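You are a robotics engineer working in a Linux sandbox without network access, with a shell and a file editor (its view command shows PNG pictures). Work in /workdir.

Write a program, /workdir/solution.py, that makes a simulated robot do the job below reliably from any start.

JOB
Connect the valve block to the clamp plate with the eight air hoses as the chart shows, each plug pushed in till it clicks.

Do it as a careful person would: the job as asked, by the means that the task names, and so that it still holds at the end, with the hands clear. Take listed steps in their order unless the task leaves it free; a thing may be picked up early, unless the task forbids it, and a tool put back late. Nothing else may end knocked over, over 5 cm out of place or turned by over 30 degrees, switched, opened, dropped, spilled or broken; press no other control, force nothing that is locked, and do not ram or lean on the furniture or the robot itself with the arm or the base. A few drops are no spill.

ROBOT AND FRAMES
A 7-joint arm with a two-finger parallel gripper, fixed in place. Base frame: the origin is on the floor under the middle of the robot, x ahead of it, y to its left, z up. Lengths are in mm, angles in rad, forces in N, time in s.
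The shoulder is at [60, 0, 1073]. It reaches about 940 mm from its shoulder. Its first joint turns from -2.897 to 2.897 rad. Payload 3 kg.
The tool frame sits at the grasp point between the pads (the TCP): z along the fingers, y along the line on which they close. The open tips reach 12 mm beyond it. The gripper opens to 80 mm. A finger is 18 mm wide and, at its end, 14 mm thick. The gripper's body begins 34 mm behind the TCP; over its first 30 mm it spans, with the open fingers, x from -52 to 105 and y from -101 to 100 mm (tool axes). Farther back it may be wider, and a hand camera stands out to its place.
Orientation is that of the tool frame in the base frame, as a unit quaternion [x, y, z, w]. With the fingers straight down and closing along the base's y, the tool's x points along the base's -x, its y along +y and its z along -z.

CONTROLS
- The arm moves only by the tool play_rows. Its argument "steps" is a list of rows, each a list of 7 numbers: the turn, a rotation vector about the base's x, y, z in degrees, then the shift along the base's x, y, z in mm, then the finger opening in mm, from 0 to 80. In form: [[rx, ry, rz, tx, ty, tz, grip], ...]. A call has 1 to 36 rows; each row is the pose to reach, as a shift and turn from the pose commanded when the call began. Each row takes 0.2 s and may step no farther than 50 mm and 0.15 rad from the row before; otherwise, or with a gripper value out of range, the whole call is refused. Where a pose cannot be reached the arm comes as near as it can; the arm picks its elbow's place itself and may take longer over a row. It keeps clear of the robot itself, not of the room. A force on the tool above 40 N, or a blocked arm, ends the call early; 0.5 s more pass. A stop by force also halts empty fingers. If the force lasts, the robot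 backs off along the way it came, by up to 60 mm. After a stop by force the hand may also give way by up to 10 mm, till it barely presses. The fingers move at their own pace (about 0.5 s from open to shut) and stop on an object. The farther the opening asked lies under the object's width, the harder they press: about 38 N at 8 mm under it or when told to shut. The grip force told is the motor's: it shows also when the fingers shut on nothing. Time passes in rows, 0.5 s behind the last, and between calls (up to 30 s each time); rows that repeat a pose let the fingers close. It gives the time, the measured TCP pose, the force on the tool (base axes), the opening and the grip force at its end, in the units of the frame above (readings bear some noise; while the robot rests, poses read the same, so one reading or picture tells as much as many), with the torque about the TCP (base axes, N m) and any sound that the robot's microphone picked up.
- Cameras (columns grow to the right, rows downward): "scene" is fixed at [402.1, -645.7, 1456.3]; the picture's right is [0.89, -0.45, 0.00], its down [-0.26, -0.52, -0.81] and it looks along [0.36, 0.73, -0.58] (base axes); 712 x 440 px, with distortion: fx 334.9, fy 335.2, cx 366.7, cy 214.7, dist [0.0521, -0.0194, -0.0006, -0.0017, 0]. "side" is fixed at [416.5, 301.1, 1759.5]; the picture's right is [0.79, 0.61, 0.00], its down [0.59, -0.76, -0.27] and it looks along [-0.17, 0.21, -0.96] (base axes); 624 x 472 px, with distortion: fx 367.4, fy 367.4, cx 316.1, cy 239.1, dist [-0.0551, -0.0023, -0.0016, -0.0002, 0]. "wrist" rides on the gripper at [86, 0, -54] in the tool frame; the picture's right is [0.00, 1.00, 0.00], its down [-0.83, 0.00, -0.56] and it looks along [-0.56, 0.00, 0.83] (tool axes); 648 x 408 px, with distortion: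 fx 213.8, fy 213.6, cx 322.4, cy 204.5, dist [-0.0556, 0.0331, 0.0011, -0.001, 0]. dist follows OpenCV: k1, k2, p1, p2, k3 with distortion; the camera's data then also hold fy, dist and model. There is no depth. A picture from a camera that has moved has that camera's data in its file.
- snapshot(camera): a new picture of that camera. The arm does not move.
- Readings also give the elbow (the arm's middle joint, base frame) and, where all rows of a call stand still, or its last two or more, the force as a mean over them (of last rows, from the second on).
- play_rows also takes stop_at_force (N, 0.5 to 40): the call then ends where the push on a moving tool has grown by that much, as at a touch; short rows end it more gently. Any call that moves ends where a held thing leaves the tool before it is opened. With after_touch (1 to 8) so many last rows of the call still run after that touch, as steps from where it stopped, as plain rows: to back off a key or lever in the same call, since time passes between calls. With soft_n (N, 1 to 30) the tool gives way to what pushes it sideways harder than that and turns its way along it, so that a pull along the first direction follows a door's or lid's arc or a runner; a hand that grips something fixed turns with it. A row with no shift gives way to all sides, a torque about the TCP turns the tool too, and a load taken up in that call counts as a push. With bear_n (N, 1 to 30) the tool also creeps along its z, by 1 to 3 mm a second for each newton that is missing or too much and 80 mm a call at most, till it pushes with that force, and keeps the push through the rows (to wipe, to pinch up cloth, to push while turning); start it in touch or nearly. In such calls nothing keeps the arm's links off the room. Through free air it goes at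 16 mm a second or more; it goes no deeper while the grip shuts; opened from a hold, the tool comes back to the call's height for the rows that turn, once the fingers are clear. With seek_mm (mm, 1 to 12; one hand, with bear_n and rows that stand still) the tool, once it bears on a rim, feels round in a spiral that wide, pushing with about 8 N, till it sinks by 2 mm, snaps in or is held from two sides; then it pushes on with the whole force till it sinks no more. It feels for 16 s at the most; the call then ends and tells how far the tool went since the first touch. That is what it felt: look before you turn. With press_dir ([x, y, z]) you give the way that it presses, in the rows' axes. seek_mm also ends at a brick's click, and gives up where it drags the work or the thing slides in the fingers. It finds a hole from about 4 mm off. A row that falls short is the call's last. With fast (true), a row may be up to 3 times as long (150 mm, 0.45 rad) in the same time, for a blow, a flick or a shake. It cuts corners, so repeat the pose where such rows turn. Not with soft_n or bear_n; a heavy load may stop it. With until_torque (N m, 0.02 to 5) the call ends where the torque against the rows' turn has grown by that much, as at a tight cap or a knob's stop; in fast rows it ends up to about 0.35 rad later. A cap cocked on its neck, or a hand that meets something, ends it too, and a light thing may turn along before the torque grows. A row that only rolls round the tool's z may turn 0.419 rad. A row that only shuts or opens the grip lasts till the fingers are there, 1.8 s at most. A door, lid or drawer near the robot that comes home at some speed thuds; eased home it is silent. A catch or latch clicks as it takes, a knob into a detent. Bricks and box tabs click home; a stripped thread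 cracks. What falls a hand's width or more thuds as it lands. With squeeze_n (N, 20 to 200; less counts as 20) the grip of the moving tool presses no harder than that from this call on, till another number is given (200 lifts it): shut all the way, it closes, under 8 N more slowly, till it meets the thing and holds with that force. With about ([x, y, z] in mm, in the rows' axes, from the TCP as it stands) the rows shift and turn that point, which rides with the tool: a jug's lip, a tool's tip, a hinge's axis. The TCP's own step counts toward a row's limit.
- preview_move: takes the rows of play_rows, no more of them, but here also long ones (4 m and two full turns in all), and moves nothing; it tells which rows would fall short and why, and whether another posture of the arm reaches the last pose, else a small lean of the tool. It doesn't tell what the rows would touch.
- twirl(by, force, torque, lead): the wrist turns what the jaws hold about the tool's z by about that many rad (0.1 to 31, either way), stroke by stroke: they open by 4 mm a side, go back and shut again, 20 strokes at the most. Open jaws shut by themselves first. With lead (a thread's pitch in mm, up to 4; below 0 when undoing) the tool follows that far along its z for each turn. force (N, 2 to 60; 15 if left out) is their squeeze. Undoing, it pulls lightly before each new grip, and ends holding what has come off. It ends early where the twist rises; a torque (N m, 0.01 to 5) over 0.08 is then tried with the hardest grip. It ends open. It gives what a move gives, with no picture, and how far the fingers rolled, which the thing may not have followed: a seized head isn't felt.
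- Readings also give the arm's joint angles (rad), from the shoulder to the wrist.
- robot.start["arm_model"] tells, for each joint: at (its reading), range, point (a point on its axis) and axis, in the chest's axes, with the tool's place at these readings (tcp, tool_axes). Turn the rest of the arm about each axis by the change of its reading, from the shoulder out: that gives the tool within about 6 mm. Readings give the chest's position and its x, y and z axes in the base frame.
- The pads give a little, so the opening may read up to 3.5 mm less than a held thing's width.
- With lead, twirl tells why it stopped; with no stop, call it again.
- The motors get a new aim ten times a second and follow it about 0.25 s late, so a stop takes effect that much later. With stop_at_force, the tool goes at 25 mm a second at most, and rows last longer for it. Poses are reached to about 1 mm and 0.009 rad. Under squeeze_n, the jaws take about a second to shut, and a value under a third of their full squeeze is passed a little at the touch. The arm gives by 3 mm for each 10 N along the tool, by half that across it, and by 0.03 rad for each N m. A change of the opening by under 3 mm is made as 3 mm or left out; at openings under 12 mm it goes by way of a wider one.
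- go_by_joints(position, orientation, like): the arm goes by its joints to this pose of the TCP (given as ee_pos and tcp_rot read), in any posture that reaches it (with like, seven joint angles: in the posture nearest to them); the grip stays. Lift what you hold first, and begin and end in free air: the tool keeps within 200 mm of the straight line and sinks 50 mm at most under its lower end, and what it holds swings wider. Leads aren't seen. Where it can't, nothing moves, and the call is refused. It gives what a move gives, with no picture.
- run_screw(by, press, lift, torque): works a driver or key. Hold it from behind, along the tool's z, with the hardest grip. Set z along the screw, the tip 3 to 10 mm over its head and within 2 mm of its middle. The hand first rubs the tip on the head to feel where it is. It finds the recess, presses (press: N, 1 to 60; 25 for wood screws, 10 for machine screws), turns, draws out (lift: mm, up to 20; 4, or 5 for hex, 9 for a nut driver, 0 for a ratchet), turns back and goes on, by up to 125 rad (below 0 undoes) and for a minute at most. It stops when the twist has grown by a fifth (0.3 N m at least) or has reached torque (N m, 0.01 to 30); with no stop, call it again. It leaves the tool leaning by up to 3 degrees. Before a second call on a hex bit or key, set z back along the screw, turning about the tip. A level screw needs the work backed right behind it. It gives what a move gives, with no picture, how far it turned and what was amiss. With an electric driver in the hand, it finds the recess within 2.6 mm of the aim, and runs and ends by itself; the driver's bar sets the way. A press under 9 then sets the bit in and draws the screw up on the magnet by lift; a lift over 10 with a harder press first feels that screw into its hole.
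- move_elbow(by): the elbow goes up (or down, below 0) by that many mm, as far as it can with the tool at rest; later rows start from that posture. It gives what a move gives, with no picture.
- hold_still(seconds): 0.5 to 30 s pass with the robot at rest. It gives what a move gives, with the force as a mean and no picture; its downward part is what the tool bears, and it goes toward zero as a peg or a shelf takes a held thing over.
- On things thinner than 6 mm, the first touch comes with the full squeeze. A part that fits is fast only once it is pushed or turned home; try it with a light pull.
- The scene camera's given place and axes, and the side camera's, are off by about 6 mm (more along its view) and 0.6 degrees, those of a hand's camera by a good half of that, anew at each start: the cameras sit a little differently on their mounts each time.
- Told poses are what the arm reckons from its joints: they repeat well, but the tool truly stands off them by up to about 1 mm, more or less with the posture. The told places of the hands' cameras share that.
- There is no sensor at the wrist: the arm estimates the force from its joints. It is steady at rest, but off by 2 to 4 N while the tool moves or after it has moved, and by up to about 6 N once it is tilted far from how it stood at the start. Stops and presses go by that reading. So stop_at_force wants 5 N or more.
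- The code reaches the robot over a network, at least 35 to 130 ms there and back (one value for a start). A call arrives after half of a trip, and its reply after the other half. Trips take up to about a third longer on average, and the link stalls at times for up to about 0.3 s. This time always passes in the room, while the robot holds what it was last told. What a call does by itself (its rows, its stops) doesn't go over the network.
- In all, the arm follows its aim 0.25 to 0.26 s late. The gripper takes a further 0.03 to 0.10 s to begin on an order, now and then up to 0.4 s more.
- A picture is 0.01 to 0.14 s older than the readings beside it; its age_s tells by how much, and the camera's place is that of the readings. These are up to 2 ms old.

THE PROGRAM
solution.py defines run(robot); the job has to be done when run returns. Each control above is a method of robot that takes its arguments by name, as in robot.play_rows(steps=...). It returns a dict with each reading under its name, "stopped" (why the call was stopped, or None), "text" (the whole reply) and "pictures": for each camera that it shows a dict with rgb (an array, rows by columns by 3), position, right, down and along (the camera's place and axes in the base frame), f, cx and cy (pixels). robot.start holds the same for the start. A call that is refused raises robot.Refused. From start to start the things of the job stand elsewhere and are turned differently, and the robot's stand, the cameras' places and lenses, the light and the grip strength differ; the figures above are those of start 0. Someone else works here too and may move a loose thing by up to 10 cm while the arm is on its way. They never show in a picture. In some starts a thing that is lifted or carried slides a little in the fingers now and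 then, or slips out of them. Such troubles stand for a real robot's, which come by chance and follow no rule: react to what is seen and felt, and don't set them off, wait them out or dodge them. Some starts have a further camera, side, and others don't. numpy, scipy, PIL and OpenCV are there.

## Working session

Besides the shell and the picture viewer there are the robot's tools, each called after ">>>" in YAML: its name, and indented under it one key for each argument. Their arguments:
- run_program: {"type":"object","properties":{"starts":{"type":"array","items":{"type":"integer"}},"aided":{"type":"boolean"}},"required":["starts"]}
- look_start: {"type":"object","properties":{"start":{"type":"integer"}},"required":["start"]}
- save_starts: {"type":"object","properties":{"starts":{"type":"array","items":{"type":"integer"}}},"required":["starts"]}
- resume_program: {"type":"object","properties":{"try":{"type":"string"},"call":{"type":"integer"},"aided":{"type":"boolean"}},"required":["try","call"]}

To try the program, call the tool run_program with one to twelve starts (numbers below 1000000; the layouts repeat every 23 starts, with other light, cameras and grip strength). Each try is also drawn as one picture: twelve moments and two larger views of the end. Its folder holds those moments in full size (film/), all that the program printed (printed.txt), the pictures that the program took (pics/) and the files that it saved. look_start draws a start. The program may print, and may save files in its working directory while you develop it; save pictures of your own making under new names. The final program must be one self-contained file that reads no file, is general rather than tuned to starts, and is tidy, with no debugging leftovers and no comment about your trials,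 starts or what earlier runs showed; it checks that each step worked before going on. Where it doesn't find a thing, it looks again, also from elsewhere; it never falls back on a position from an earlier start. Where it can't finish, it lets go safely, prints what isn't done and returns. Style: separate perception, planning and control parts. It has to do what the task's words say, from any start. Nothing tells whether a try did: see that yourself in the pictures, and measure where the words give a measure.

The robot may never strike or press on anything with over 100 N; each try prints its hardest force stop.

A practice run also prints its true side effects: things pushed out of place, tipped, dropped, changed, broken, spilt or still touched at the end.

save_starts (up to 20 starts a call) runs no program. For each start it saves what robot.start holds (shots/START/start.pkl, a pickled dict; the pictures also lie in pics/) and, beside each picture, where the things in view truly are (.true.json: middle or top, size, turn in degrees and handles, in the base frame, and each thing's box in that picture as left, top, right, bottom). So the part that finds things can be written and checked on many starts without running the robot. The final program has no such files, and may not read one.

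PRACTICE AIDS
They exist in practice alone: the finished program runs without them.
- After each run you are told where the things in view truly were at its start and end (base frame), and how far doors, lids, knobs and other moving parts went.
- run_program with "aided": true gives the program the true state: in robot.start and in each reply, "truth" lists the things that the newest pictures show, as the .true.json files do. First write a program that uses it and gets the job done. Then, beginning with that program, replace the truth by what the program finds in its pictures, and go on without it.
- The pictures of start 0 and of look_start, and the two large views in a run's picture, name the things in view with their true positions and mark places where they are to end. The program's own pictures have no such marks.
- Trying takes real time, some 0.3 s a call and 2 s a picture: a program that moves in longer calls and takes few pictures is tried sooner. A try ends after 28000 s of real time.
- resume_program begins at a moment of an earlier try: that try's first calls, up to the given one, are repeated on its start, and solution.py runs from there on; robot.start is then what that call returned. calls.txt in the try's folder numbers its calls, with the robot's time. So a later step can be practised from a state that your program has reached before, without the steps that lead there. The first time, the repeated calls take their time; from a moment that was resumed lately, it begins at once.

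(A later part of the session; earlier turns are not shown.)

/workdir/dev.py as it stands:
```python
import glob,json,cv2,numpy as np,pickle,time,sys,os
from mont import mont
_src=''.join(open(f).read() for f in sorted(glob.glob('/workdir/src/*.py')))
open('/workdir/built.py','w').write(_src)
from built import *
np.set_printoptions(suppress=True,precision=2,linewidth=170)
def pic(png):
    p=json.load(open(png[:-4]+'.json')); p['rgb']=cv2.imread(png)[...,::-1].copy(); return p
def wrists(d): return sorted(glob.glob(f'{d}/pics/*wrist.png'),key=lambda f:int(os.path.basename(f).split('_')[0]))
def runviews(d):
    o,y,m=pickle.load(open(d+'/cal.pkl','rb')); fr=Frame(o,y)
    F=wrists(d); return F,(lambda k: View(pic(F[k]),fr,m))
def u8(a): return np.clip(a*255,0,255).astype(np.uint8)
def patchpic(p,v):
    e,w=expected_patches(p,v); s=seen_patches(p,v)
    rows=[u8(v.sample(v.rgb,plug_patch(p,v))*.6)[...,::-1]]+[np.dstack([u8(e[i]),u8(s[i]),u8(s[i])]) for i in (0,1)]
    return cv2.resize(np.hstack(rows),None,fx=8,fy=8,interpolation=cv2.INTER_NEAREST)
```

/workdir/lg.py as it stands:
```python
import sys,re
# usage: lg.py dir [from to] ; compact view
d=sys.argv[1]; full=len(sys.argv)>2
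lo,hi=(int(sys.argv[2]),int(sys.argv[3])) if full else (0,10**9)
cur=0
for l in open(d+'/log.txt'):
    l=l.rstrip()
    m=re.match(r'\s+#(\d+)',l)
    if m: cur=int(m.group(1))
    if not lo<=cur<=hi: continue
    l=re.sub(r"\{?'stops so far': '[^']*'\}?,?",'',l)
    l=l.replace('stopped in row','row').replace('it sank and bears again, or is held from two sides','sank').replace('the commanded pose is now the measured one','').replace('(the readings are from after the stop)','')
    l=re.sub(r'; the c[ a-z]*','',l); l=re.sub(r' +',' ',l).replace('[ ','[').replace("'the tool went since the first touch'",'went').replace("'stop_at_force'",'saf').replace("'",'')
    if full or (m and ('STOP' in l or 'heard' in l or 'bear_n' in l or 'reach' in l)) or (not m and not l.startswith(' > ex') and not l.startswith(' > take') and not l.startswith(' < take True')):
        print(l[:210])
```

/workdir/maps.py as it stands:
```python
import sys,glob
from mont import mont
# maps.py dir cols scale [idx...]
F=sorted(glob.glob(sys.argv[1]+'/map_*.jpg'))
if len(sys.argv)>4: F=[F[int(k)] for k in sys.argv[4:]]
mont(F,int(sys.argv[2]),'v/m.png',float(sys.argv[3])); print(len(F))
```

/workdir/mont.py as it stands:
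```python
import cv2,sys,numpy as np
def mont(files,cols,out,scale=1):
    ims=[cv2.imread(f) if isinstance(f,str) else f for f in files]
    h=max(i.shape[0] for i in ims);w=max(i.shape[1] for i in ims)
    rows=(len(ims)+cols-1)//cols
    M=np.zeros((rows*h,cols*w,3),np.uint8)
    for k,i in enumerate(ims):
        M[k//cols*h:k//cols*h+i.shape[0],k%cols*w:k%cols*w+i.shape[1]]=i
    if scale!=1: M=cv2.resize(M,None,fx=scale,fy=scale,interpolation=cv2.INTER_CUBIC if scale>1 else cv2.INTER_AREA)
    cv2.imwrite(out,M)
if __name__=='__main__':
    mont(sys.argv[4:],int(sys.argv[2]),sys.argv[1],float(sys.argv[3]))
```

```bash
cd /workdir && ls runs; ls runs/018* ; python3 sm.py runs/018*/* 2>&1 | head -130; cat t_ins.py | head -40
```

```text
002_start1
004_start0
005_start0
006_start0
007_start0
008_start0
009_start0
010_start0
011_start0
011_start1
011_start10
011_start11
011_start2
011_start3
011_start4
011_start5
011_start6
011_start7
011_start8
011_start9
012_start12
012_start13
012_start14
012_start15
012_start16
012_start17
012_start18
012_start19
012_start20
012_start21
012_start22
013_start16
013_start21
013_start29
013_start43
014_start0
014_start16
014_start29
014_start43
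015_start0
016_start29
017_start43
018_start0
018_start16
018_start29
018_start43
runs/018_start0:
cal.pkl
calls.txt
film
film.png
log.txt
map_0020.jpg
map_0069.jpg
map_0081.jpg
map_0104.jpg
map_0124.jpg
map_0144.jpg
map_0167.jpg
map_0177.jpg
map_0192.jpg
map_0224.jpg
map_0260.jpg
map_0274.jpg
map_0288.jpg
map_0315.jpg
map_0319.jpg
map_0334.jpg
map_0357.jpg
map_0377.jpg
map_0397.jpg
map_0417.jpg
map_0429.jpg
map_0439.jpg
map_0460.jpg
map_0484.jpg
map_0505.jpg
map_0529.jpg
map_0550.jpg
pics
printed.txt
solution.py
state_104.pkl
state_124.pkl
state_144.pkl
state_167.pkl
state_177.pkl
state_192.pkl
state_20.pkl
state_224.pkl
state_260.pkl
state_274.pkl
state_288.pkl
state_315.pkl
state_319.pkl
state_334.pkl
state_357.pkl
state_377.pkl
state_397.pkl
state_417.pkl
state_429.pkl
state_439.pkl
state_460.pkl
state_484.pkl
state_505.pkl
state_529.pkl
state_550.pkl
state_69.pkl
state_81.pkl

runs/018_start16:
cal.pkl
calls.txt
film
film.png
log.txt
map_0020.jpg
map_0041.jpg
map_0062.jpg
map_0083.jpg
map_0104.jpg
map_0125.jpg
map_0140.jpg
map_0164.jpg
map_0184.jpg
map_0207.jpg
map_0256.jpg
map_0277.jpg
map_0297.jpg
map_0321.jpg
map_0342.jpg
map_0363.jpg
map_0385.jpg
map_0406.jpg
pics
printed.txt
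solution.py
state_104.pkl
state_125.pkl
state_140.pkl
state_164.pkl
state_184.pkl
state_20.pkl
state_207.pkl
state_256.pkl
state_277.pkl
state_297.pkl
state_321.pkl
state_342.pkl
state_363.pkl
state_385.pkl
state_406.pkl
state_41.pkl
state_62.pkl
state_83.pkl

runs/018_start29:
cal.pkl
calls.txt
film
film.png
log.txt
map_0020.jpg
map_0030.jpg
map_0051.jpg
map_0072.jpg
map_0093.jpg
map_0115.jpg
map_0136.jpg
map_0169.jpg
map_0201.jpg
map_0233.jpg
map_0266.jpg
map_0299.jpg
map_0314.jpg
map_0329.jpg
map_0344.jpg
map_0359.jpg
map_0392.jpg
map_0407.jpg
map_0422.jpg
map_0455.jpg
map_0470.jpg
map_0501.jpg
map_0516.jpg
map_0531.jpg
map_0546.jpg
map_0561.jpg
map_0576.jpg
pics
printed.txt
solution.py
state_115.pkl
state_136.pkl
state_169.pkl
state_20.pkl
state_201.pkl
state_233.pkl
state_266.pkl
state_299.pkl
state_30.pkl
state_314.pkl
state_329.pkl
state_344.pkl
state_359.pkl
state_392.pkl
state_407.pkl
state_422.pkl
state_455.pkl
state_470.pkl
state_501.pkl
state_51.pkl
state_516.pkl
state_531.pkl
state_546.pkl
state_561.pkl
state_576.pkl
state_72.pkl
state_93.pkl

runs/018_start43:
cal.pkl
calls.txt
film
film.png
log.txt
map_0020.jpg
map_0030.jpg
map_0041.jpg
map_0051.jpg
map_0063.jpg
map_0084.jpg
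map_0108.jpg
map_0129.jpg
map_0150.jpg
map_0163.jpg
map_0175.jpg
map_0182.jpg
map_0196.jpg
map_0220.jpg
map_0230.jpg
map_0237.jpg
map_0244.jpg
map_0251.jpg
map_0258.jpg
map_0265.jpg
map_0272.jpg
map_0292.jpg
map_0307.jpg
map_0328.jpg
map_0342.jpg
map_0364.jpg
map_0387.jpg
pics
printed.txt
solution.py
state_108.pkl
state_129.pkl
state_150.pkl
state_163.pkl
state_175.pkl
state_182.pkl
state_196.pkl
state_20.pkl
state_220.pkl
state_230.pkl
state_237.pkl
state_244.pkl
state_251.pkl
state_258.pkl
state_265.pkl
state_272.pkl
state_292.pkl
state_30.pkl
state_307.pkl
state_328.pkl
state_342.pkl
state_364.pkl
state_387.pkl
state_41.pkl
state_51.pkl
state_63.pkl
state_84.pkl
== runs/018_start0/cal.pkl
[Errno 20] Not a directory: 'runs/018_start0/cal.pkl/log.txt'
== runs/018_start0/calls.txt
[Errno 20] Not a directory: 'runs/018_start0/calls.txt/log.txt'
== runs/018_start0/film
[Errno 2] No such file or directory: 'runs/018_start0/film/log.txt'
== runs/018_start0/film.png
[Errno 20] Not a directory: 'runs/018_start0/film.png/log.txt'
== runs/018_start0/log.txt
[Errno 20] Not a directory: 'runs/018_start0/log.txt/log.txt'
== runs/018_start0/map_0020.jpg
[Errno 20] Not a directory: 'runs/018_start0/map_0020.jpg/log.txt'
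== runs/018_start0/map_0069.jpg
[Errno 20] Not a directory: 'runs/018_start0/map_0069.jpg/log.txt'
== runs/018_start0/map_0081.jpg
[Errno 20] Not a directory: 'runs/018_start0/map_0081.jpg/log.txt'
== runs/018_start0/map_0104.jpg
[Errno 20] Not a directory: 'runs/018_start0/map_0104.jpg/log.txt'
== runs/018_start0/map_0124.jpg
[Errno 20] Not a directory: 'runs/018_start0/map_0124.jpg/log.txt'
== runs/018_start0/map_0144.jpg
[Errno 20] Not a directory: 'runs/018_start0/map_0144.jpg/log.txt'
== runs/018_start0/map_0167.jpg
[Errno 20] Not a directory: 'runs/018_start0/map_0167.jpg/log.txt'
== runs/018_start0/map_0177.jpg
[Errno 20] Not a directory: 'runs/018_start0/map_0177.jpg/log.txt'
== runs/018_start0/map_0192.jpg
[Errno 20] Not a directory: 'runs/018_start0/map_0192.jpg/log.txt'
== runs/018_start0/map_0224.jpg
[Errno 20] Not a directory: 'runs/018_start0/map_0224.jpg/log.txt'
== runs/018_start0/map_0260.jpg
[Errno 20] Not a directory: 'runs/018_start0/map_0260.jpg/log.txt'
== runs/018_start0/map_0274.jpg
[Errno 20] Not a directory: 'runs/018_start0/map_0274.jpg/log.txt'
== runs/018_start0/map_0288.jpg
[Errno 20] Not a directory: 'runs/018_start0/map_0288.jpg/log.txt'
== runs/018_start0/map_0315.jpg
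[Errno 20] Not a directory: 'runs/018_start0/map_0315.jpg/log.txt'
== runs/018_start0/map_0319.jpg
[Errno 20] Not a directory: 'runs/018_start0/map_0319.jpg/log.txt'
== runs/018_start0/map_0334.jpg
[Errno 20] Not a directory: 'runs/018_start0/map_0334.jpg/log.txt'
== runs/018_start0/map_0357.jpg
[Errno 20] Not a directory: 'runs/018_start0/map_0357.jpg/log.txt'
== runs/018_start0/map_0377.jpg
[Errno 20] Not a directory: 'runs/018_start0/map_0377.jpg/log.txt'
== runs/018_start0/map_0397.jpg
[Errno 20] Not a directory: 'runs/018_start0/map_0397.jpg/log.txt'
== runs/018_start0/map_0417.jpg
[Errno 20] Not a directory: 'runs/018_start0/map_0417.jpg/log.txt'
== runs/018_start0/map_0429.jpg
[Errno 20] Not a directory: 'runs/018_start0/map_0429.jpg/log.txt'
== runs/018_start0/map_0439.jpg
[Errno 20] Not a directory: 'runs/018_start0/map_0439.jpg/log.txt'
== runs/018_start0/map_0460.jpg
[Errno 20] Not a directory: 'runs/018_start0/map_0460.jpg/log.txt'
== runs/018_start0/map_0484.jpg
[Errno 20] Not a directory: 'runs/018_start0/map_0484.jpg/log.txt'
== runs/018_start0/map_0505.jpg
[Errno 20] Not a directory: 'runs/018_start0/map_0505.jpg/log.txt'
== runs/018_start0/map_0529.jpg
[Errno 20] Not a directory: 'runs/018_start0/map_0529.jpg/log.txt'
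== runs/018_start0/map_0550.jpg
[Errno 20] Not a directory: 'runs/018_start0/map_0550.jpg/log.txt'
== runs/018_start0/pics
[Errno 2] No such file or directory: 'runs/018_start0/pics/log.txt'
== runs/018_start0/printed.txt
[Errno 20] Not a directory: 'runs/018_start0/printed.txt/log.txt'
== runs/018_start0/solution.py
[Errno 20] Not a directory: 'runs/018_start0/solution.py/log.txt'
== runs/018_start0/state_104.pkl
[Errno 20] Not a directory: 'runs/018_start0/state_104.pkl/log.txt'
== runs/018_start0/state_124.pkl
[Errno 20] Not a directory: 'runs/018_start0/state_124.pkl/log.txt'
== runs/018_start0/state_144.pkl
[Errno 20] Not a directory: 'runs/018_start0/state_144.pkl/log.txt'
== runs/018_start0/state_167.pkl
[Errno 20] Not a directory: 'runs/018_start0/state_167.pkl/log.txt'
== runs/018_start0/state_177.pkl
[Errno 20] Not a directory: 'runs/018_start0/state_177.pkl/log.txt'
== runs/018_start0/state_192.pkl
[Errno 20] Not a directory: 'runs/018_start0/state_192.pkl/log.txt'
== runs/018_start0/state_20.pkl
[Errno 20] Not a directory: 'runs/018_start0/state_20.pkl/log.txt'
== runs/018_start0/state_224.pkl
[Errno 20] Not a directory: 'runs/018_start0/state_224.pkl/log.txt'
== runs/018_start0/state_260.pkl
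[Errno 20] Not a directory: 'runs/018_start0/state_260.pkl/log.txt'
== runs/018_start0/state_274.pkl
[Errno 20] Not a directory: 'runs/018_start0/state_274.pkl/log.txt'
== runs/018_start0/state_288.pkl
[Errno 20] Not a directory: 'runs/018_start0/state_288.pkl/log.txt'
== runs/018_start0/state_315.pkl
[Errno 20] Not a directory: 'runs/018_start0/state_315.pkl/log.txt'
== runs/018_start0/state_319.pkl
[Errno 20] Not a directory: 'runs/018_start0/state_319.pkl/log.txt'
== runs/018_start0/state_334.pkl
[Errno 20] Not a directory: 'runs/018_start0/state_334.pkl/log.txt'
== runs/018_start0/state_357.pkl
[Errno 20] Not a directory: 'runs/018_start0/state_357.pkl/log.txt'
== runs/018_start0/state_377.pkl
[Errno 20] Not a directory: 'runs/018_start0/state_377.pkl/log.txt'
== runs/018_start0/state_397.pkl
[Errno 20] Not a directory: 'runs/018_start0/state_397.pkl/log.txt'
== runs/018_start0/state_417.pkl
[Errno 20] Not a directory: 'runs/018_start0/state_417.pkl/log.txt'
== runs/018_start0/state_429.pkl
[Errno 20] Not a directory: 'runs/018_start0/state_429.pkl/log.txt'
== runs/018_start0/state_439.pkl
[Errno 20] Not a directory: 'runs/018_start0/state_439.pkl/log.txt'
== runs/018_start0/state_460.pkl
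[Errno 20] Not a directory: 'runs/018_start0/state_460.pkl/log.txt'
== runs/018_start0/state_484.pkl
[Errno 20] Not a directory: 'runs/018_start0/state_484.pkl/log.txt'
== runs/018_start0/state_505.pkl
[Errno 20] Not a directory: 'runs/018_start0/state_505.pkl/log.txt'
== runs/018_start0/state_529.pkl
[Errno 20] Not a directory: 'runs/018_start0/state_529.pkl/log.txt'
== runs/018_start0/state_550.pkl
[Errno 20] Not a directory: 'runs/018_start0/state_550.pkl/log.txt'
== runs/018_start0/state_69.pkl
[Errno 20] Not a directory: 'runs/018_start0/state_69.pkl/log.txt'
== runs/018_start0/state_81.pkl
[Errno 20] Not a directory: 'runs/018_start0/state_81.pkl/log.txt'
== runs/018_start16/cal.pkl
[Errno 20] Not a directory: 'runs/018_start16/cal.pkl/log.txt'
== runs/018_start16/calls.txt
[Errno 20] Not a directory: 'runs/018_start16/calls.txt/log.txt'
== runs/018_start16/film
[Errno 2] No such file or directory: 'runs/018_start16/film/log.txt'
from dev import *
import re
def poseof(l):
    m=re.search(r'\(\[(.*?)\] y(\S+) p(\S+) r([^)]+)\)',l); return Pose(np.array(m[1].split(),float),float(m[2]),float(m[3]),float(m[4]))
def holds(l): return [Hold('',np.array(a.split(),float),float(b)) for a,b in re.findall(r'Hold \[(.*?)\] p([-\d.]+)',l)]
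for d in sys.argv[1:]:
    st=pickle.load(open(glob.glob(d+'/state_*')[0],'rb')); B=Bench([Block(*b) for b in st['blocks']],st['shoulder'])
    L=open(d+'/log.txt').read().splitlines(); first=False
    for i,l in enumerate(L):
        if '> plug_in' in l: first=True; port=tuple(map(int,re.search(r'\[(\d), (\d)\]',l).groups()))
        if 'check_hold' in l and first and len(holds(l))==2:
            seen,H=holds(l); first=False
            if H.pitch>12: continue
            j=next(k for k in range(i,len(L)) if 'seek_mm' in L[k]); e=next(k for k in range(j,len(L)) if '< insert' in L[k])
            T=lambda k:int(re.search(r' (\d+)s',L[k])[1])
            off=lambda k:(H.plug(poseof(L[k])).at(30)-B.seated_plug(port).at(30)).round(1)
            print(d[-2:],port,'dh',(seen.place-H.place)[[0,2]].round(1),round(seen.pitch-H.pitch,1),f'{T(j)-T(j-1)}s',off(j),re.findall(r"\[[^[]*\]",L[j])[-1],'end',off(e-2)[1],L[e][11:15],e-j-2)
```

```bash
cd /workdir && python3 sm.py runs/018_start{0,16,29,43}; python3 lg.py runs/018_start16 20 62
```

```text
== runs/018_start0
20/p10 n0 y(9,-79,181).88>01 g24,38 s0 FAIL8 FAIL8 OK4
69/p16 n1 y(455,-86,19).83>13 g15,9 s0[-20. -0.] MISS
81/p19 n1 y(454,-87,21).83>13 g18,10 s0[-20. -0.] OK4
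104/p23 n2 b(9,-119,183).95>00 g18,38 s0 OK3
124/p27 n3 b(438,-107,7).94>12 g33,34 s0 OK3
144/p31 n4 y(125,-206,217).83>05 z13.3p-0.7 g38,38 s0 OK6
167/p35 n5 y(593,-22,24).92>17 z7.5p3.3 g38,38 rake
177/p38 n5 y(597,-64,22).92>17 g38,38 shift s-50
192/p41 n5 y(592,-103,12).92>17 g38,38 s0 FAIL0 FAIL0 FAIL0
224/p47 n5 y(573,-74,38).91>17 g38,38 s-4 FAIL8 FAIL0 NOHOLD
260/p53 n5 y(579,-86,33).89>17 z7.5p4.3 g38,38 shift s8
274/p56 n5 y(589,-99,25).90>17 z7.5p2.9 g38,38 shift s-8
288/p59 n5 y(597,-113,18).90>17 g38,38 s0 FAIL0 FAIL0 NOHOLD
315/p65 n5 y(580,-45,35).91>17 UNSEEN
319/p67 n5 y(583,-21,35).90>17 z7.5p2.2 g38,38 shift s-74
334/p70 n5 y(570,-97,29).90>17 g38,38 s0 OK6
357/p74 n6 b(24,-152,177).95>04 g12,38 s0 OK3
377/p78 n7 b(557,-145,11).95>16 g38,20 s0 OK3
397/p82 n8 y(25,-181,180).79>03 g12,38 s0 OK3
417/p86 n9 y(496,-114,218).65>11 z10.5p-20.5 g2,2 s4[16. 16.] MISS
429/p89 n9 y(499,-134,23).87>11 g12,38 s0 MISS
439/p92 n9 y(498,-134,23).89>11 g12,38 s0 OK4
460/p96 n10 b(24,-210,181).95>02 g11,38 s0[-7. -7.] OK5
484/p100 n11 b(468,-206,5).94>10 g38,17 s0 OK4
505/p104 n12 y(534,-236,-1).81>15 z7.8p3.2 g38,14 s0 OK7
529/p108 n13 y(94,-241,183).81>07 z9.2p-1.5 g20,38 s0 OK4
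550/p112 n14
== runs/018_start16
20/p10 n0 y(73,-62,182).91>01 g23,38 s0 OK4
41/p14 n1 y(455,-61,21).84>13 g38,24 s0 OK4
62/p18 n2 b(25,-96,180).95>00 g12,34 s0 OK4
83/p22 n3 b(439,-99,6).95>12 g38,13 s0 OK4
104/p26 n4 y(533,-124,-1).79>17 g38,13 s0 OK4
125/p30 n5 y(129,-145,175).94>05 g2,9 s0[29. 9.] SLIP
140/p33 n5 y(140,-161,175).94>05 g2,24 s0[20. 0.] OK4
164/p37 n6 b(535,-152,0).94>16 g38,12 s0 OK3
184/p41 n7 b(106,-176,177).96>04 g4,38 s0[-14. -14.] OK4
207/p45 n8 y(533,-180,0).75>11 g38,13 s0 FAIL8 FAIL8 OK4
256/p51 n9 y(-47,-179,169).93>03 g38,38 s0 OK4
277/p55 n10 b(25,-208,178).95>02 g12,38 s0 OK3
297/p59 n11 b(470,-213,3).95>10 g38,11 s0[7. 7.] OK5
321/p63 n12 y(533,-236,-1).78>15 g38,16 s0 OK4
342/p67 n13 y(92,-252,187).94>07 g20,38 s0 OK4
363/p71 n14 b(537,-266,2).95>14 g38,38 s0 OK5
385/p75 n15 b(72,-272,189).96>06 g38,38 s0 OK4
406/p79 n16
== runs/018_start29
20/p10 n0 y(17,-30,179).90>01 g38,38 rake
30/p13 n0 y(20,-68,191).91>01 g13,38 s0 OK4
51/p17 n1 y(455,-50,23).82>13 g38,35 s-7 OK4
72/p21 n2 b(534,-96,-1).93>12 g38,12 s-4 OK4
93/p25 n3 b(-36,-113,183).93>00 g38,38 s0 OK5
115/p29 n4 y(25,-124,176).88>05 g13,18 s0 OK4
136/p33 n5 y(581,-85,21).91>17 g38,38 s0 FAIL0 FAIL0 FAIL0
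169/p39 n5 y(590,-139,7).91>17 g38,38 s0 FAIL0 FAIL0 FAIL0
201/p45 n5 y(585,-136,9).91>17 g38,38 s0 FAIL0 FAIL0 FAIL0
233/p51 n5 y(573,-80,33).90>17 g38,38 s-4 FAIL0 FAIL0 FAIL0
266/p57 n5 y(578,-110,27).90>17 g38,38 s0 FAIL0 FAIL0 FAIL0
299/p63 n5 y(568,-87,39).91>17 g38,38 shift s-26
314/p66 n5 y(578,-98,26).88>17 g38,38 shift s-26
329/p69 n5 y(586,-111,18).91>17 z7.5p2.1 g38,38 shift s-50
344/p72 n5 y(591,-126,16).91>17 g38,38 shift s-8
359/p75 n5 y(587,-103,20).92>17 g38,38 s0 FAIL0 FAIL0 REACH FAIL0 REACH
392/p81 n5 y(561,-70,39).86>17 z8.4p4.0 g38,38 shift s-26
407/p84 n5 y(571,-74,31).89>17 g38,38 shift s-26
422/p87 n5 y(561,-90,29).90>17 g38,38 s0 FAIL0 FAIL0 FAIL0
455/p93 n5 y(590,-111,19).89>17 g38,38 shift s-26
470/p96 n5 y(595,-123,14).91>17 g38,38 s0 FAIL0 FAIL0 FAIL-2
501/p102 n5 y(570,-60,34).91>17 g38,38 shift s-38
516/p105 n5 y(569,-91,30).91>17 g38,38 shift s-44
531/p108 n5 y(578,-102,24).92>17 g38,38 shift s-26
546/p111 n5 y(585,-114,19).91>17 g38,38 shift s-50
561/p114 n5 y(590,-128,16).91>17 g38,38 shift s-38
576/p117 n5
== runs/018_start43
20/p10 n0 y(66,-27,178).92>01 g38,38 rake
30/p13 n0 y(65,-68,184).90>01 g10,38 s4[-8. -8.] MISS
41/p16 n0 y(572,-37,-1).77>13 g38,10 rake
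51/p19 n0 y(570,-67,-7).76>13 g38,4 s0[-20. -0.] MISS
63/p22 n0 b(88,-90,184).94>00 g22,22 s0 OK4
84/p26 n1 b(423,-114,14).94>12 g38,2 s0[-20. -0.] OK4
108/p30 n2 y(62,-59,183).92>01 g38,38 s0 OK4
129/p34 n3 y(471,-83,10).80>13 g38,38 s0 OK4
150/p38 n4 y(24,-125,181).92>05 g12,17 s0 SLIP
163/p41 n4 y(532,-135,0).75>17 g38,2 shift s-92 MISS
175/p44 n4 b(535,-152,-2).90>16 g2,12
182/p47 n4 b(25,-157,182).94>04 g8,17 shift s-26
196/p50 n4 b(-35,-159,184).95>04 g38,38 s0 OK7
220/p54 n5 b(545,-157,7).95>16 g5,6 shift s-38 MISS
230/p57 n5 b(545,-158,8).95>16 g6,6
237/p60 n5 b(545,-158,7).95>16 g7,6
244/p63 n5 b(545,-158,8).95>16 g7,6
251/p66 n5 b(545,-158,7).95>16 g7,6
258/p69 n5 b(545,-158,8).95>16 g7,6
265/p72 n5 b(545,-158,7).95>16 g7,6
272/p75 n5 y(26,-181,180).92>05 g14,38 s-7 OK3
292/p79 n6 y(572,-172,13).89>17 g4,38 shift s-50
307/p82 n6 y(578,-198,4).89>17 g36,26 s0 OK4
328/p86 n7 b(545,-156,9).95>16 g4,38 shift s-68
342/p89 n7 b(549,-181,3).95>16 g30,24 s0 OK5
364/p93 n8 y(25,-124,180).85>03 g38,16 s0 OK6
387/p97 n9
 #20 pic 10
SURVEY call 20 pic 10 wall 27 seated []
TASK [<y [73. -61.8 7.5] y182 p0.0 m0.91>, [0, 1]]
 > examine [<y [73. -61.8 7.5] y182 p0.0 m0.91>, _]
 #21 36s n15 ([28.7 -64.2 95.5] y182.3 p-14.8 r-0.0) F [-0. 0. 2.] o 50.0 0.0
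 #22 pic 11
 #23 38s n4 ([73.9 -63.2 76. ] y182.2 p0.2 r-0.2) F [-2. 0. 0.] o 50.0 0.0
 #24 pic 12
 < examine [<y [73.3 -63. 7.5] y182 p0.0 m0.92>, _]
 gaps [23. 37.5] [37.5 37.5] crossed False
 > plug_in [Grasp([73.4 -63.3 14.1] y182.1 p0.0 r-3.0) o24.0 s0 c3.0 , <y [73.3 -63. 7.5] y182 p0.0 m0.92>, [0, 1], 0.0]
 > take [Grasp([73.4 -63.3 14.1] y182.1 p0.0 r-3.0) o24.0 s0 c3.0 , <y [73.3 -63. 7.5] y182 p0.0 m0.92>]
 #25 39s n4 ([73.5 -65.1 40. ] y182.2 p-0.1 r-2.9) F [-1. 1. 2.] o 24.0 0.1
 #26 41s n7 ([73.3 -63.7 14. ] y182.2 p-0.1 r-2.9) F [-1. 0. 2.] o 24.0 0.0 {saf: 10.0}
 #27 42s n2 ([73.3 -63.7 14. ] y182.2 p-0.1 r-2.9) F [-1. 0. 2.] o 13.6 37.0
 < take True
 #28 47s n19 ([33.5 -59.8 71.8] y90.2 p-0.0 r-0.2) F [0. 2. 1.] o 13.7 37.3
 #29 pic 13
 < check_hold Hold [-2.5 -0. 6.6] p-1.0 [Hold [0.1 -0. 6.5] p-0.1]
 > insert [Hold [-2.5 -0. 6.6] p-1.0, ([34. -37.4 36.6] y90.0 p-1.0 r0.0), [0, 1], 4.0]
 #30 48s n3 ([33.7 -43.8 54.2] y89.8 p-1.1 r0.1) F [-1. -0. 1.] o 13.6 36.7
 #31 50s n5 ([33.9 -38.2 37.3] y89.8 p-1.1 r0.1) F [-1. 0. 1.] o 13.6 36.8 {saf: 12.0}
 #32 68s n2 ([32.4 -23.7 36. ] y88.1 p-2.9 r1.0) F [-0. -4. -3.] o 13.7 36.9 {bear_n: 9.0, seek_mm: 4.0} {went: [-1.1, 4.9, -1.1]}
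 #33 69s n3 ([32.4 -23.6 36. ] y88.1 p-2.9 r1.0) F [-1. -10. 0.] o 13.7 37.4
 #34 70s n3 ([32.4 -23.2 36. ] y88.1 p-2.9 r1.0) F [-0. -14. 2.] o 13.7 37.1
 #35 71s n3 ([32.5 -22.3 35.9] y88.2 p-3.0 r1.0) F [-1. -18. 4.] o 13.6 37.1
 #36 72s n3 ([32.7 -18.3 36.1] y88.2 p-3.0 r1.0) F [-1. -12. -1.] o 13.6 37.3 {heard: snap}
 #37 73s n2 ([32.7 -18.3 36.1] y88.3 p-3.0 r1.0) F [-1. -7. -3.] o 13.6 36.8
 < insert True
 #38 75s n2 ([32.7 -18.3 36.2] y88.3 p-3.0 r1.0) F [-1. 0. 1.] o 20.6 0.0
 #39 76s n5 ([34.1 -12.7 97.8] y88.2 p-2.4 r0.1) F [-0. 1. 0.] o 20.6 0.1
 < plug_in True
 #40 79s n8 ([280. -125.1 232.5] y90.2 p-17.8 r0.1) F [-1. -0. 1.] o 80.0 0.0
 #41 pic 14
SURVEY call 41 pic 14 wall 82 seated [(0, 1)]
 Hose[<y [455.3 -60.7 7.5] y21 p0.0 m0.84> port (0, 1) doubt 0.00]
TASK [<y [455.3 -60.7 7.5] y21 p0.0 m0.84>, [1, 3]]
 > examine [<y [455.3 -60.7 7.5] y21 p0.0 m0.84>, _]
 #42 88s n12 ([497.8 -45.1 108.3] y20.7 p-5.1 r-0.1) F [-0. 1. 1.] o 50.0 0.1
 #43 pic 15
 #44 90s n3 ([455.1 -60.4 76. ] y20.7 p-0.2 r0.0) F [-1. 1. 1.] o 50.0 0.0
 #45 pic 16
 < examine [<y [455.3 -59.9 7.5] y21 p0.0 m0.93>, _]
 gaps [37.5 23.5] [37.5 37.5] crossed False
 > plug_in [Grasp([455.4 -60.2 14.1] y21.1 p0.0 r3.0) o24.0 s0 c3.0 , <y [455.3 -59.9 7.5] y21 p0.0 m0.93>, [1, 3], 0.0]
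 > take [Grasp([455.4 -60.2 14.1] y21.1 p0.0 r3.0) o24.0 s0 c3.0 , <y [455.3 -59.9 7.5] y21 p0.0 m0.93>]
 #46 91s n4 ([455.5 -61.7 39.9] y21.1 p0.0 r2.7) F [-1. 1. 3.] o 24.0 0.0
 #47 93s n7 ([455.2 -60.8 14.2] y21.1 p0.0 r2.7) F [-0. 2. 1.] o 24.0 0.0 {saf: 10.0}
 #48 94s n2 ([455.2 -60.8 14.2] y21.1 p0.0 r2.7) F [-0. 2. 2.] o 13.7 37.0
 < take True
 #49 98s n15 ([421.5 -60.9 72.4] y89.9 p-0.0 r0.2) F [-0. 2. 1.] o 13.6 37.0
 #50 pic 17
 < check_hold Hold [-0.6 -0. 6.7] p-1.3 [Hold [-0.4 0. 6.7] p0.0]
 > insert [Hold [-0.6 -0. 6.7] p-1.3, ([421.9 -35.5 36.7] y90.1 p-1.3 r0.0), [1, 3], 4.0]
 #51 100s n3 ([421.8 -42.3 54.6] y90.1 p-1.2 r-0.1) F [-1. 0. 0.] o 13.6 37.5
 #52 101s n5 ([421.9 -35.9 37.4] y90.1 p-1.2 r-0.2) F [-1. 0. -1.] o 13.6 37.4 {saf: 12.0}
 #53 111s n2 ([421.5 -22.9 37.4] y90.8 p-2.5 r-0.5) F [-2. -1. 2.] o 13.6 36.6 {bear_n: 9.0, seek_mm: 4.0} STOP row 2: sank{went: [0.4, 4.9, 0.2]}
 #54 112s n3 ([421.5 -22.9 37.4] y90.8 p-2.6 r-0.6) F [-3. -7. 3.] o 13.6 37.1
 #55 113s n3 ([421.8 -22.1 37.4] y90.8 p-3.0 r-0.5) F [-4. -14. 4.] o 13.6 37.3
 #56 114s n3 ([421.7 -21.6 37.6] y90.8 p-3.3 r-0.4) F [-3. -16. 1.] o 13.6 36.9
 #57 115s n3 ([421.6 -17.6 37.6] y90.7 p-3.1 r-0.5) F [-1. -12. -2.] o 13.6 36.9 {heard: snap}
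 #58 116s n2 ([421.6 -17.5 37.6] y90.7 p-3.1 r-0.5) F [-3. -5. 1.] o 13.6 37.0
 < insert True
 #59 118s n2 ([421.6 -17.5 37.7] y90.5 p-3.1 r-0.5) F [-1. -1. -0.] o 20.6 0.1
 #60 120s n5 ([421.6 -13.9 94.9] y90.6 p-3.1 r0.0) F [0. -0. 1.] o 20.6 0.1
 < plug_in True
 #61 122s n7 ([280.2 -124.5 231.9] y90.1 p-18.0 r-0.2) F [1. 1. -1.] o 80.0 0.1
 #62 pic 18
SURVEY call 62 pic 18 wall 126 seated [(0, 1), (1, 3)]
TASK [<b [24.6 -95.9 7.5] y180 p0.0 m0.95>, [0, 0]]
 > examine [<b [24.6 -95.9 7.5] y180 p0.0 m0.95>, _]
```

```bash
cd /workdir && python3 maps.py runs/018_start43 2 0.9 0 9 14 26 && python3 lg.py runs/018_start16 207 256
```

```text
4
 #207 pic 45
SURVEY call 207 pic 45 wall 404 seated [(0, 0), (0, 1), (0, 4), (0, 5), (1, 2), (1, 3), (1, 6), (1, 7)]
TASK [<y [533.3 -180.4 7.5] y0 p0.0 m0.75>, [1, 1]]
 > examine [<y [533.3 -180.4 7.5] y0 p0.0 m0.75>, _]
 #208 391s n14 ([576.8 -180.5 94.9] y0.1 p-15.4 r-0.1) F [-3. 1. 1.] o 50.0 0.0
 #209 pic 46
 #210 393s n4 ([533.6 -178.6 75.8] y0.1 p-0.3 r0.0) F [-0. 0. 1.] o 50.0 0.0
 #211 pic 47
 < examine [<y [533.8 -179.5 7.5] y0 p0.0 m0.88>, _]
 gaps [37.5 13. ] [37.5 14. ] crossed False
 > plug_in [Grasp([533.8 -177.1 13. ] y0.2 p0.0 r0.0) o19.2 s0 c4.0 , <y [533.8 -179.5 7.5] y0 p0.0 m0.88>, [1, 1], 0.0]
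 > take [Grasp([533.8 -177.1 13. ] y0.2 p0.0 r0.0) o19.2 s0 c4.0 , <y [533.8 -179.5 7.5] y0 p0.0 m0.88>]
 #212 394s n4 ([533.8 -176.4 39.1] y0.1 p-0.0 r-0.2) F [-1. -1. 2.] o 19.0 0.1
 #213 396s n7 ([533.4 -177.1 13.2] y0.1 p-0.0 r-0.3) F [-2. 1. 2.] o 19.0 0.0 {saf: 10.0}
 #214 398s n2 ([533.3 -177.1 13.1] y0.1 p-0.0 r-0.3) F [-2. 1. 2.] o 13.9 36.7
 < take True
 #215 402s n19 ([353.8 -60.2 71.5] y89.8 p-0.2 r-0.0) F [-1. 1. 1.] o 13.9 37.2
 #216 pic 48
 < check_hold Hold [-0.7 -0. 5.3] p-0.9 [Hold [-0.5 -0. 5.6] p-0.0]
 > insert [Hold [-0.7 -0. 5.3] p-0.9, ([353.9 -35.8 35.3] y90.1 p-0.9 r0.0), [1, 1], 4.0]
 #217 403s n3 ([354.2 -41.7 53.1] y89.8 p-1.1 r-0.1) F [-2. 1. 1.] o 13.9 37.0
 #218 405s n5 ([353.6 -35.1 34.9] y89.8 p-1.1 r-0.1) F [0. -1. 1.] o 13.9 37.5 {saf: 12.0}
 #219 410s n2 ([353.4 -23.4 37.3] y90.3 p-1.9 r0.1) F [-0. -1. -1.] o 13.9 36.8 {bear_n: 9.0, seek_mm: 4.0} STOP row 2: sank{went: [-1.1, 6.3, 2.5]}
 #220 412s n3 ([353.4 -23.4 37.3] y90.3 p-2.0 r0.2) F [-2. -9. 3.] o 13.9 36.7
 #221 413s n3 ([353.4 -22.9 37. ] y90.3 p-2.3 r0.2) F [-2. -15. 3.] o 13.9 37.0
 #222 414s n3 ([353.3 -22.2 37. ] y90.2 p-2.4 r0.2) F [-1. -19. 4.] o 13.9 37.2
 #223 415s n3 ([353.3 -21.7 37. ] y90.2 p-2.6 r0.2) F [-1. -23. 4.] o 13.9 36.7
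 #224 416s n3 ([353.2 -21.8 37. ] y90.1 p-2.7 r0.2) F [-3. -27. 4.] o 13.8 37.0
 #225 417s n3 ([353.2 -21.8 37. ] y90.1 p-2.7 r0.2) F [-1. -27. 4.] o 13.8 37.6
 #226 418s n3 ([353.2 -21.7 37. ] y90.0 p-2.9 r0.3) F [-0. -30. 3.] o 13.8 37.1
 #227 420s n3 ([353.1 -21.7 37. ] y90.0 p-2.9 r0.3) F [-0. -30. 3.] o 13.8 36.7
 #228 421s n3 ([353.1 -21.7 37. ] y89.8 p-3.0 r0.2) F [-0. -2. -0.] o 13.9 36.4
 < insert False
 #229 423s n9 ([353.8 -60.6 71.4] y89.8 p-0.3 r0.2) F [-0. 1. 1.] o 13.8 37.4
 #230 pic 49
 < check_hold Hold [-0.1 -0. 5.1] p-0.6 [Hold [-0.7 -0. 5.3] p-0.9]
 > insert [Hold [-0.1 -0. 5.1] p-0.6, ([353.9 -34.9 36.7] y90.1 p-3.6 r0.0), [1, 1], 6.0]
 #231 424s n3 ([354.2 -41.1 54. ] y89.9 p-3.6 r0.1) F [-2. -1. 1.] o 13.8 36.7
 #232 426s n5 ([353.9 -35.5 35.7] y89.9 p-3.6 r0.1) F [-1. -0. 1.] o 13.8 37.1 {saf: 12.0}
 #233 430s n2 ([353.4 -23.7 37.5] y90.2 p-4.1 r0.3) F [-2. -2. -0.] o 13.8 36.8 {bear_n: 9.0, seek_mm: 6.0} STOP row 2: sank{went: [-0.7, 5.6, 1.5]}
 #234 431s n3 ([353.4 -23.6 37.6] y90.2 p-4.2 r0.2) F [-3. -9. 1.] o 13.8 36.8
 #235 433s n3 ([353.4 -23.4 37.6] y90.2 p-4.4 r0.3) F [-4. -15. 3.] o 13.8 37.0
 #236 434s n3 ([353.4 -23.3 37.7] y90.2 p-4.5 r0.3) F [-2. -20. 4.] o 13.8 36.9
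 #237 435s n3 ([353.4 -23.2 37.7] y90.2 p-4.7 r0.3) F [-2. -22. 3.] o 13.8 36.4
 #238 436s n3 ([353.4 -23.1 37.7] y90.2 p-4.8 r0.4) F [-4. -27. 4.] o 13.9 37.2
 #239 437s n3 ([353.4 -23. 37.8] y90.1 p-5.0 r0.3) F [-2. -26. 1.] o 13.8 37.1
 #240 438s n3 ([353.4 -23. 37.8] y90.1 p-5.0 r0.3) F [-0. -26. 1.] o 13.8 36.4
 #241 440s n3 ([353.4 -22.8 37.7] y90.1 p-5.1 r0.4) F [-3. -32. 3.] o 13.9 36.9
 #242 441s n3 ([353.3 -22.8 37.7] y89.9 p-5.1 r0.2) F [-2. -2. -1.] o 13.9 36.8
 < insert False
 #243 443s n10 ([354.1 -60.3 72.3] y90.2 p0.0 r0.2) F [-1. 1. 0.] o 13.8 36.7
 #244 pic 50
 < check_hold Hold [-0.2 -0. 4.9] p-2.0 [Hold [-0.1 -0. 5.1] p-0.6]
 > insert [Hold [-0.2 -0. 4.9] p-2.0, ([353.9 -35.4 33.3] y90.1 p1.0 r0.0), [1, 1], 6.0]
 #245 445s n3 ([354.1 -41.3 51.7] y90.0 p0.9 r-0.2) F [-2. 0. -0.] o 13.8 36.8
 #246 446s n5 ([353.9 -35.2 33.5] y90.0 p0.9 r-0.2) F [-1. -1. 1.] o 13.8 36.5 {saf: 12.0}
 #247 452s n2 ([353.6 -23.3 35.2] y90.2 p0.6 r0.5) F [-1. -2. 0.] o 13.8 37.2 {bear_n: 9.0, seek_mm: 6.0} STOP row 2: sank{went: [-0.8, 6.7, 2.3]}
 #248 453s n3 ([353.6 -23.3 35.3] y90.2 p0.5 r0.5) F [-2. -9. 2.] o 13.8 36.8
 #249 454s n3 ([353.6 -22.8 35.3] y90.2 p0.3 r0.6) F [-3. -15. 4.] o 13.8 36.6
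 #250 455s n3 ([353.3 -22.4 35.1] y90.2 p0.1 r0.6) F [-2. -17. 3.] o 13.8 37.2
 #251 456s n3 ([353.3 -18.2 35.3] y90.0 p0.1 r0.6) F [-0. -12. 1.] o 13.8 36.7 {heard: snap}
 #252 457s n2 ([353.3 -18.2 35.3] y90.0 p0.1 r0.6) F [-1. -2. 2.] o 13.8 36.8
 < insert True
 #253 458s n2 ([353.3 -18.1 35.3] y90.0 p0.1 r0.6) F [-1. -1. 1.] o 20.8 0.0
 #254 460s n5 ([353.7 -18.7 94.3] y90.0 p-0.0 r0.2) F [-0. 1. -0.] o 20.8 0.0
 < plug_in True
 #255 462s n6 ([279.8 -125. 232.2] y89.9 p-18.0 r0.1) F [-0. 0. -1.] o 80.0 0.0
 #256 pic 51
SURVEY call 256 pic 51 wall 491 seated [(0, 0), (0, 1), (0, 4), (0, 5), (1, 1), (1, 2), (1, 3), (1, 6), (1, 7)]
 Hose[<y [-46.7 -178.8 7.5] y169 p0.0 m0.93> port (1, 1) doubt 0.00]
TASK [<y [-46.7 -178.8 7.5] y169 p0.0 m0.93>, [0, 3]]
 > examine [<y [-46.7 -178.8 7.5] y169 p0.0 m0.93>, _]
```

View /workdir/v/m.png

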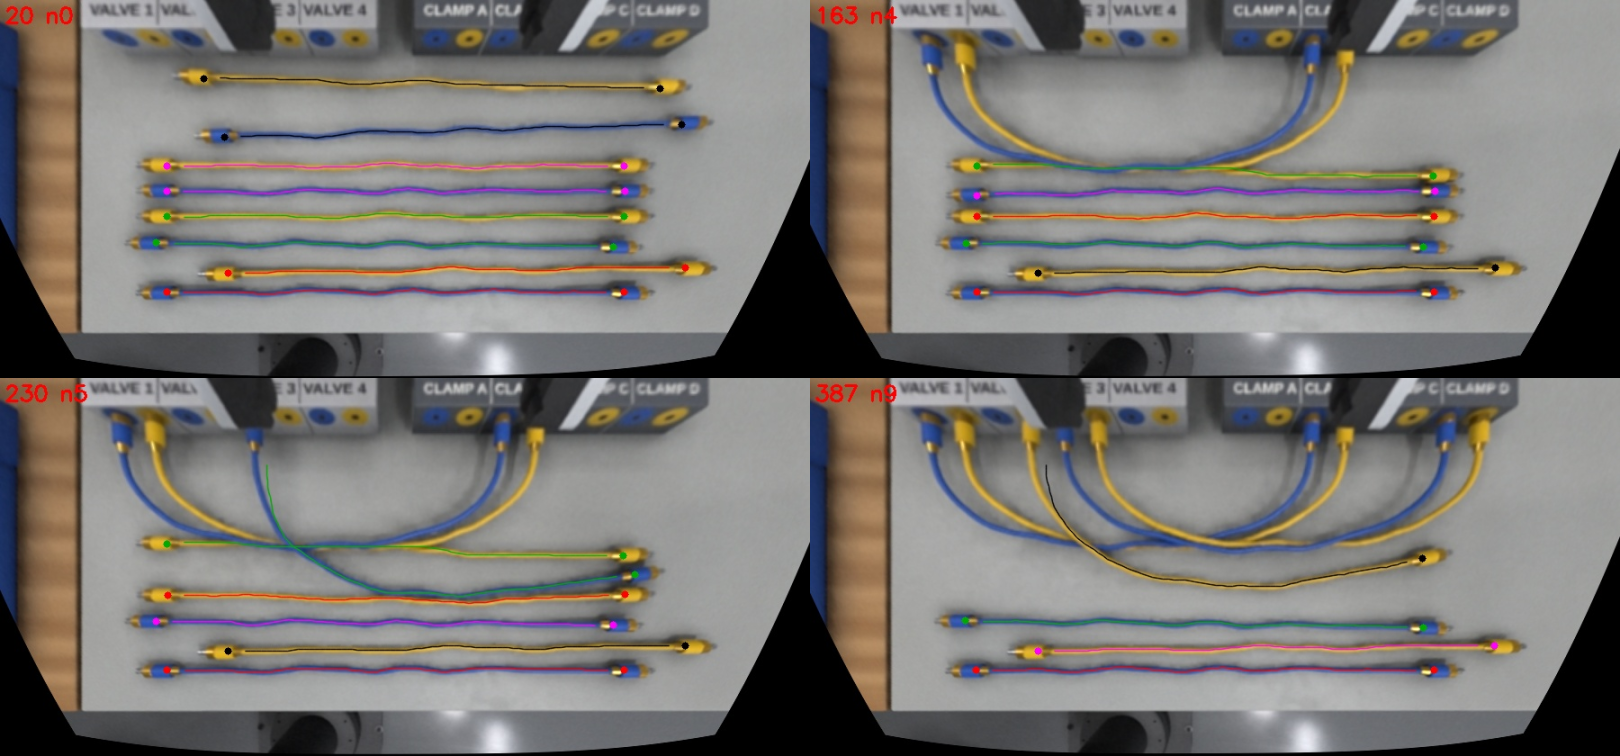

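```bash
cd /workdir && nproc; ls runs/011_start3 runs/011_start3/pics | head -40; cat t_ortho.py; cat mont.py
```

```text
2
runs/011_start3:
calls.txt
film
film.png
pics
printed.txt
solution.py

runs/011_start3/pics:
000_scene.json
000_scene.png
000_side.json
000_side.png
000_wrist.json
000_wrist.png
002_wrist.json
002_wrist.png
004_wrist.json
004_wrist.png
007_wrist.json
007_wrist.png
009_wrist.json
009_wrist.png
011_wrist.json
011_wrist.png
014_wrist.json
014_wrist.png
016_wrist.json
016_wrist.png
019_wrist.json
019_wrist.png
021_wrist.json
021_wrist.png
023_wrist.json
023_wrist.png
026_wrist.json
026_wrist.png
028_wrist.json
028_wrist.png
030_wrist.json
from dev import *
cal=pickle.load(open('cal.pkl','rb'))
def ortho(v,z=4):
    X,Y=np.meshgrid(np.arange(-160,740,1.),np.arange(60,-360,-1.))
    P=np.dstack([X,Y,np.full_like(X,z)])
    return np.clip(v.sample(v.rgb,P)*150,0,255).astype(np.uint8)[...,::-1].copy()
ims=[]
for s in range(23):
    b,m=cal[s]; fr=Frame(b[0].first-[0,0,30],b[0].yaw)
    v=View(pic(wrists(f'sv/{s}')[2]),fr,m)
    o=ortho(v); cv2.putText(o,str(s),(10,30),0,1,(0,0,255),2); ims.append(o)
mont(ims[:12],3,'v/o1.png',0.72);mont(ims[12:],3,'v/o2.png',0.72)
import cv2,sys,numpy as np
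def mont(files,cols,out,scale=1):
    ims=[cv2.imread(f) if isinstance(f,str) else f for f in files]
    h=max(i.shape[0] for i in ims);w=max(i.shape[1] for i in ims)
    rows=(len(ims)+cols-1)//cols
    M=np.zeros((rows*h,cols*w,3),np.uint8)
    for k,i in enumerate(ims):
        M[k//cols*h:k//cols*h+i.shape[0],k%cols*w:k%cols*w+i.shape[1]]=i
    if scale!=1: M=cv2.resize(M,None,fx=scale,fy=scale,interpolation=cv2.INTER_CUBIC if scale>1 else cv2.INTER_AREA)
    cv2.imwrite(out,M)
if __name__=='__main__':
    mont(sys.argv[4:],int(sys.argv[2]),sys.argv[1],float(sys.argv[3]))
```

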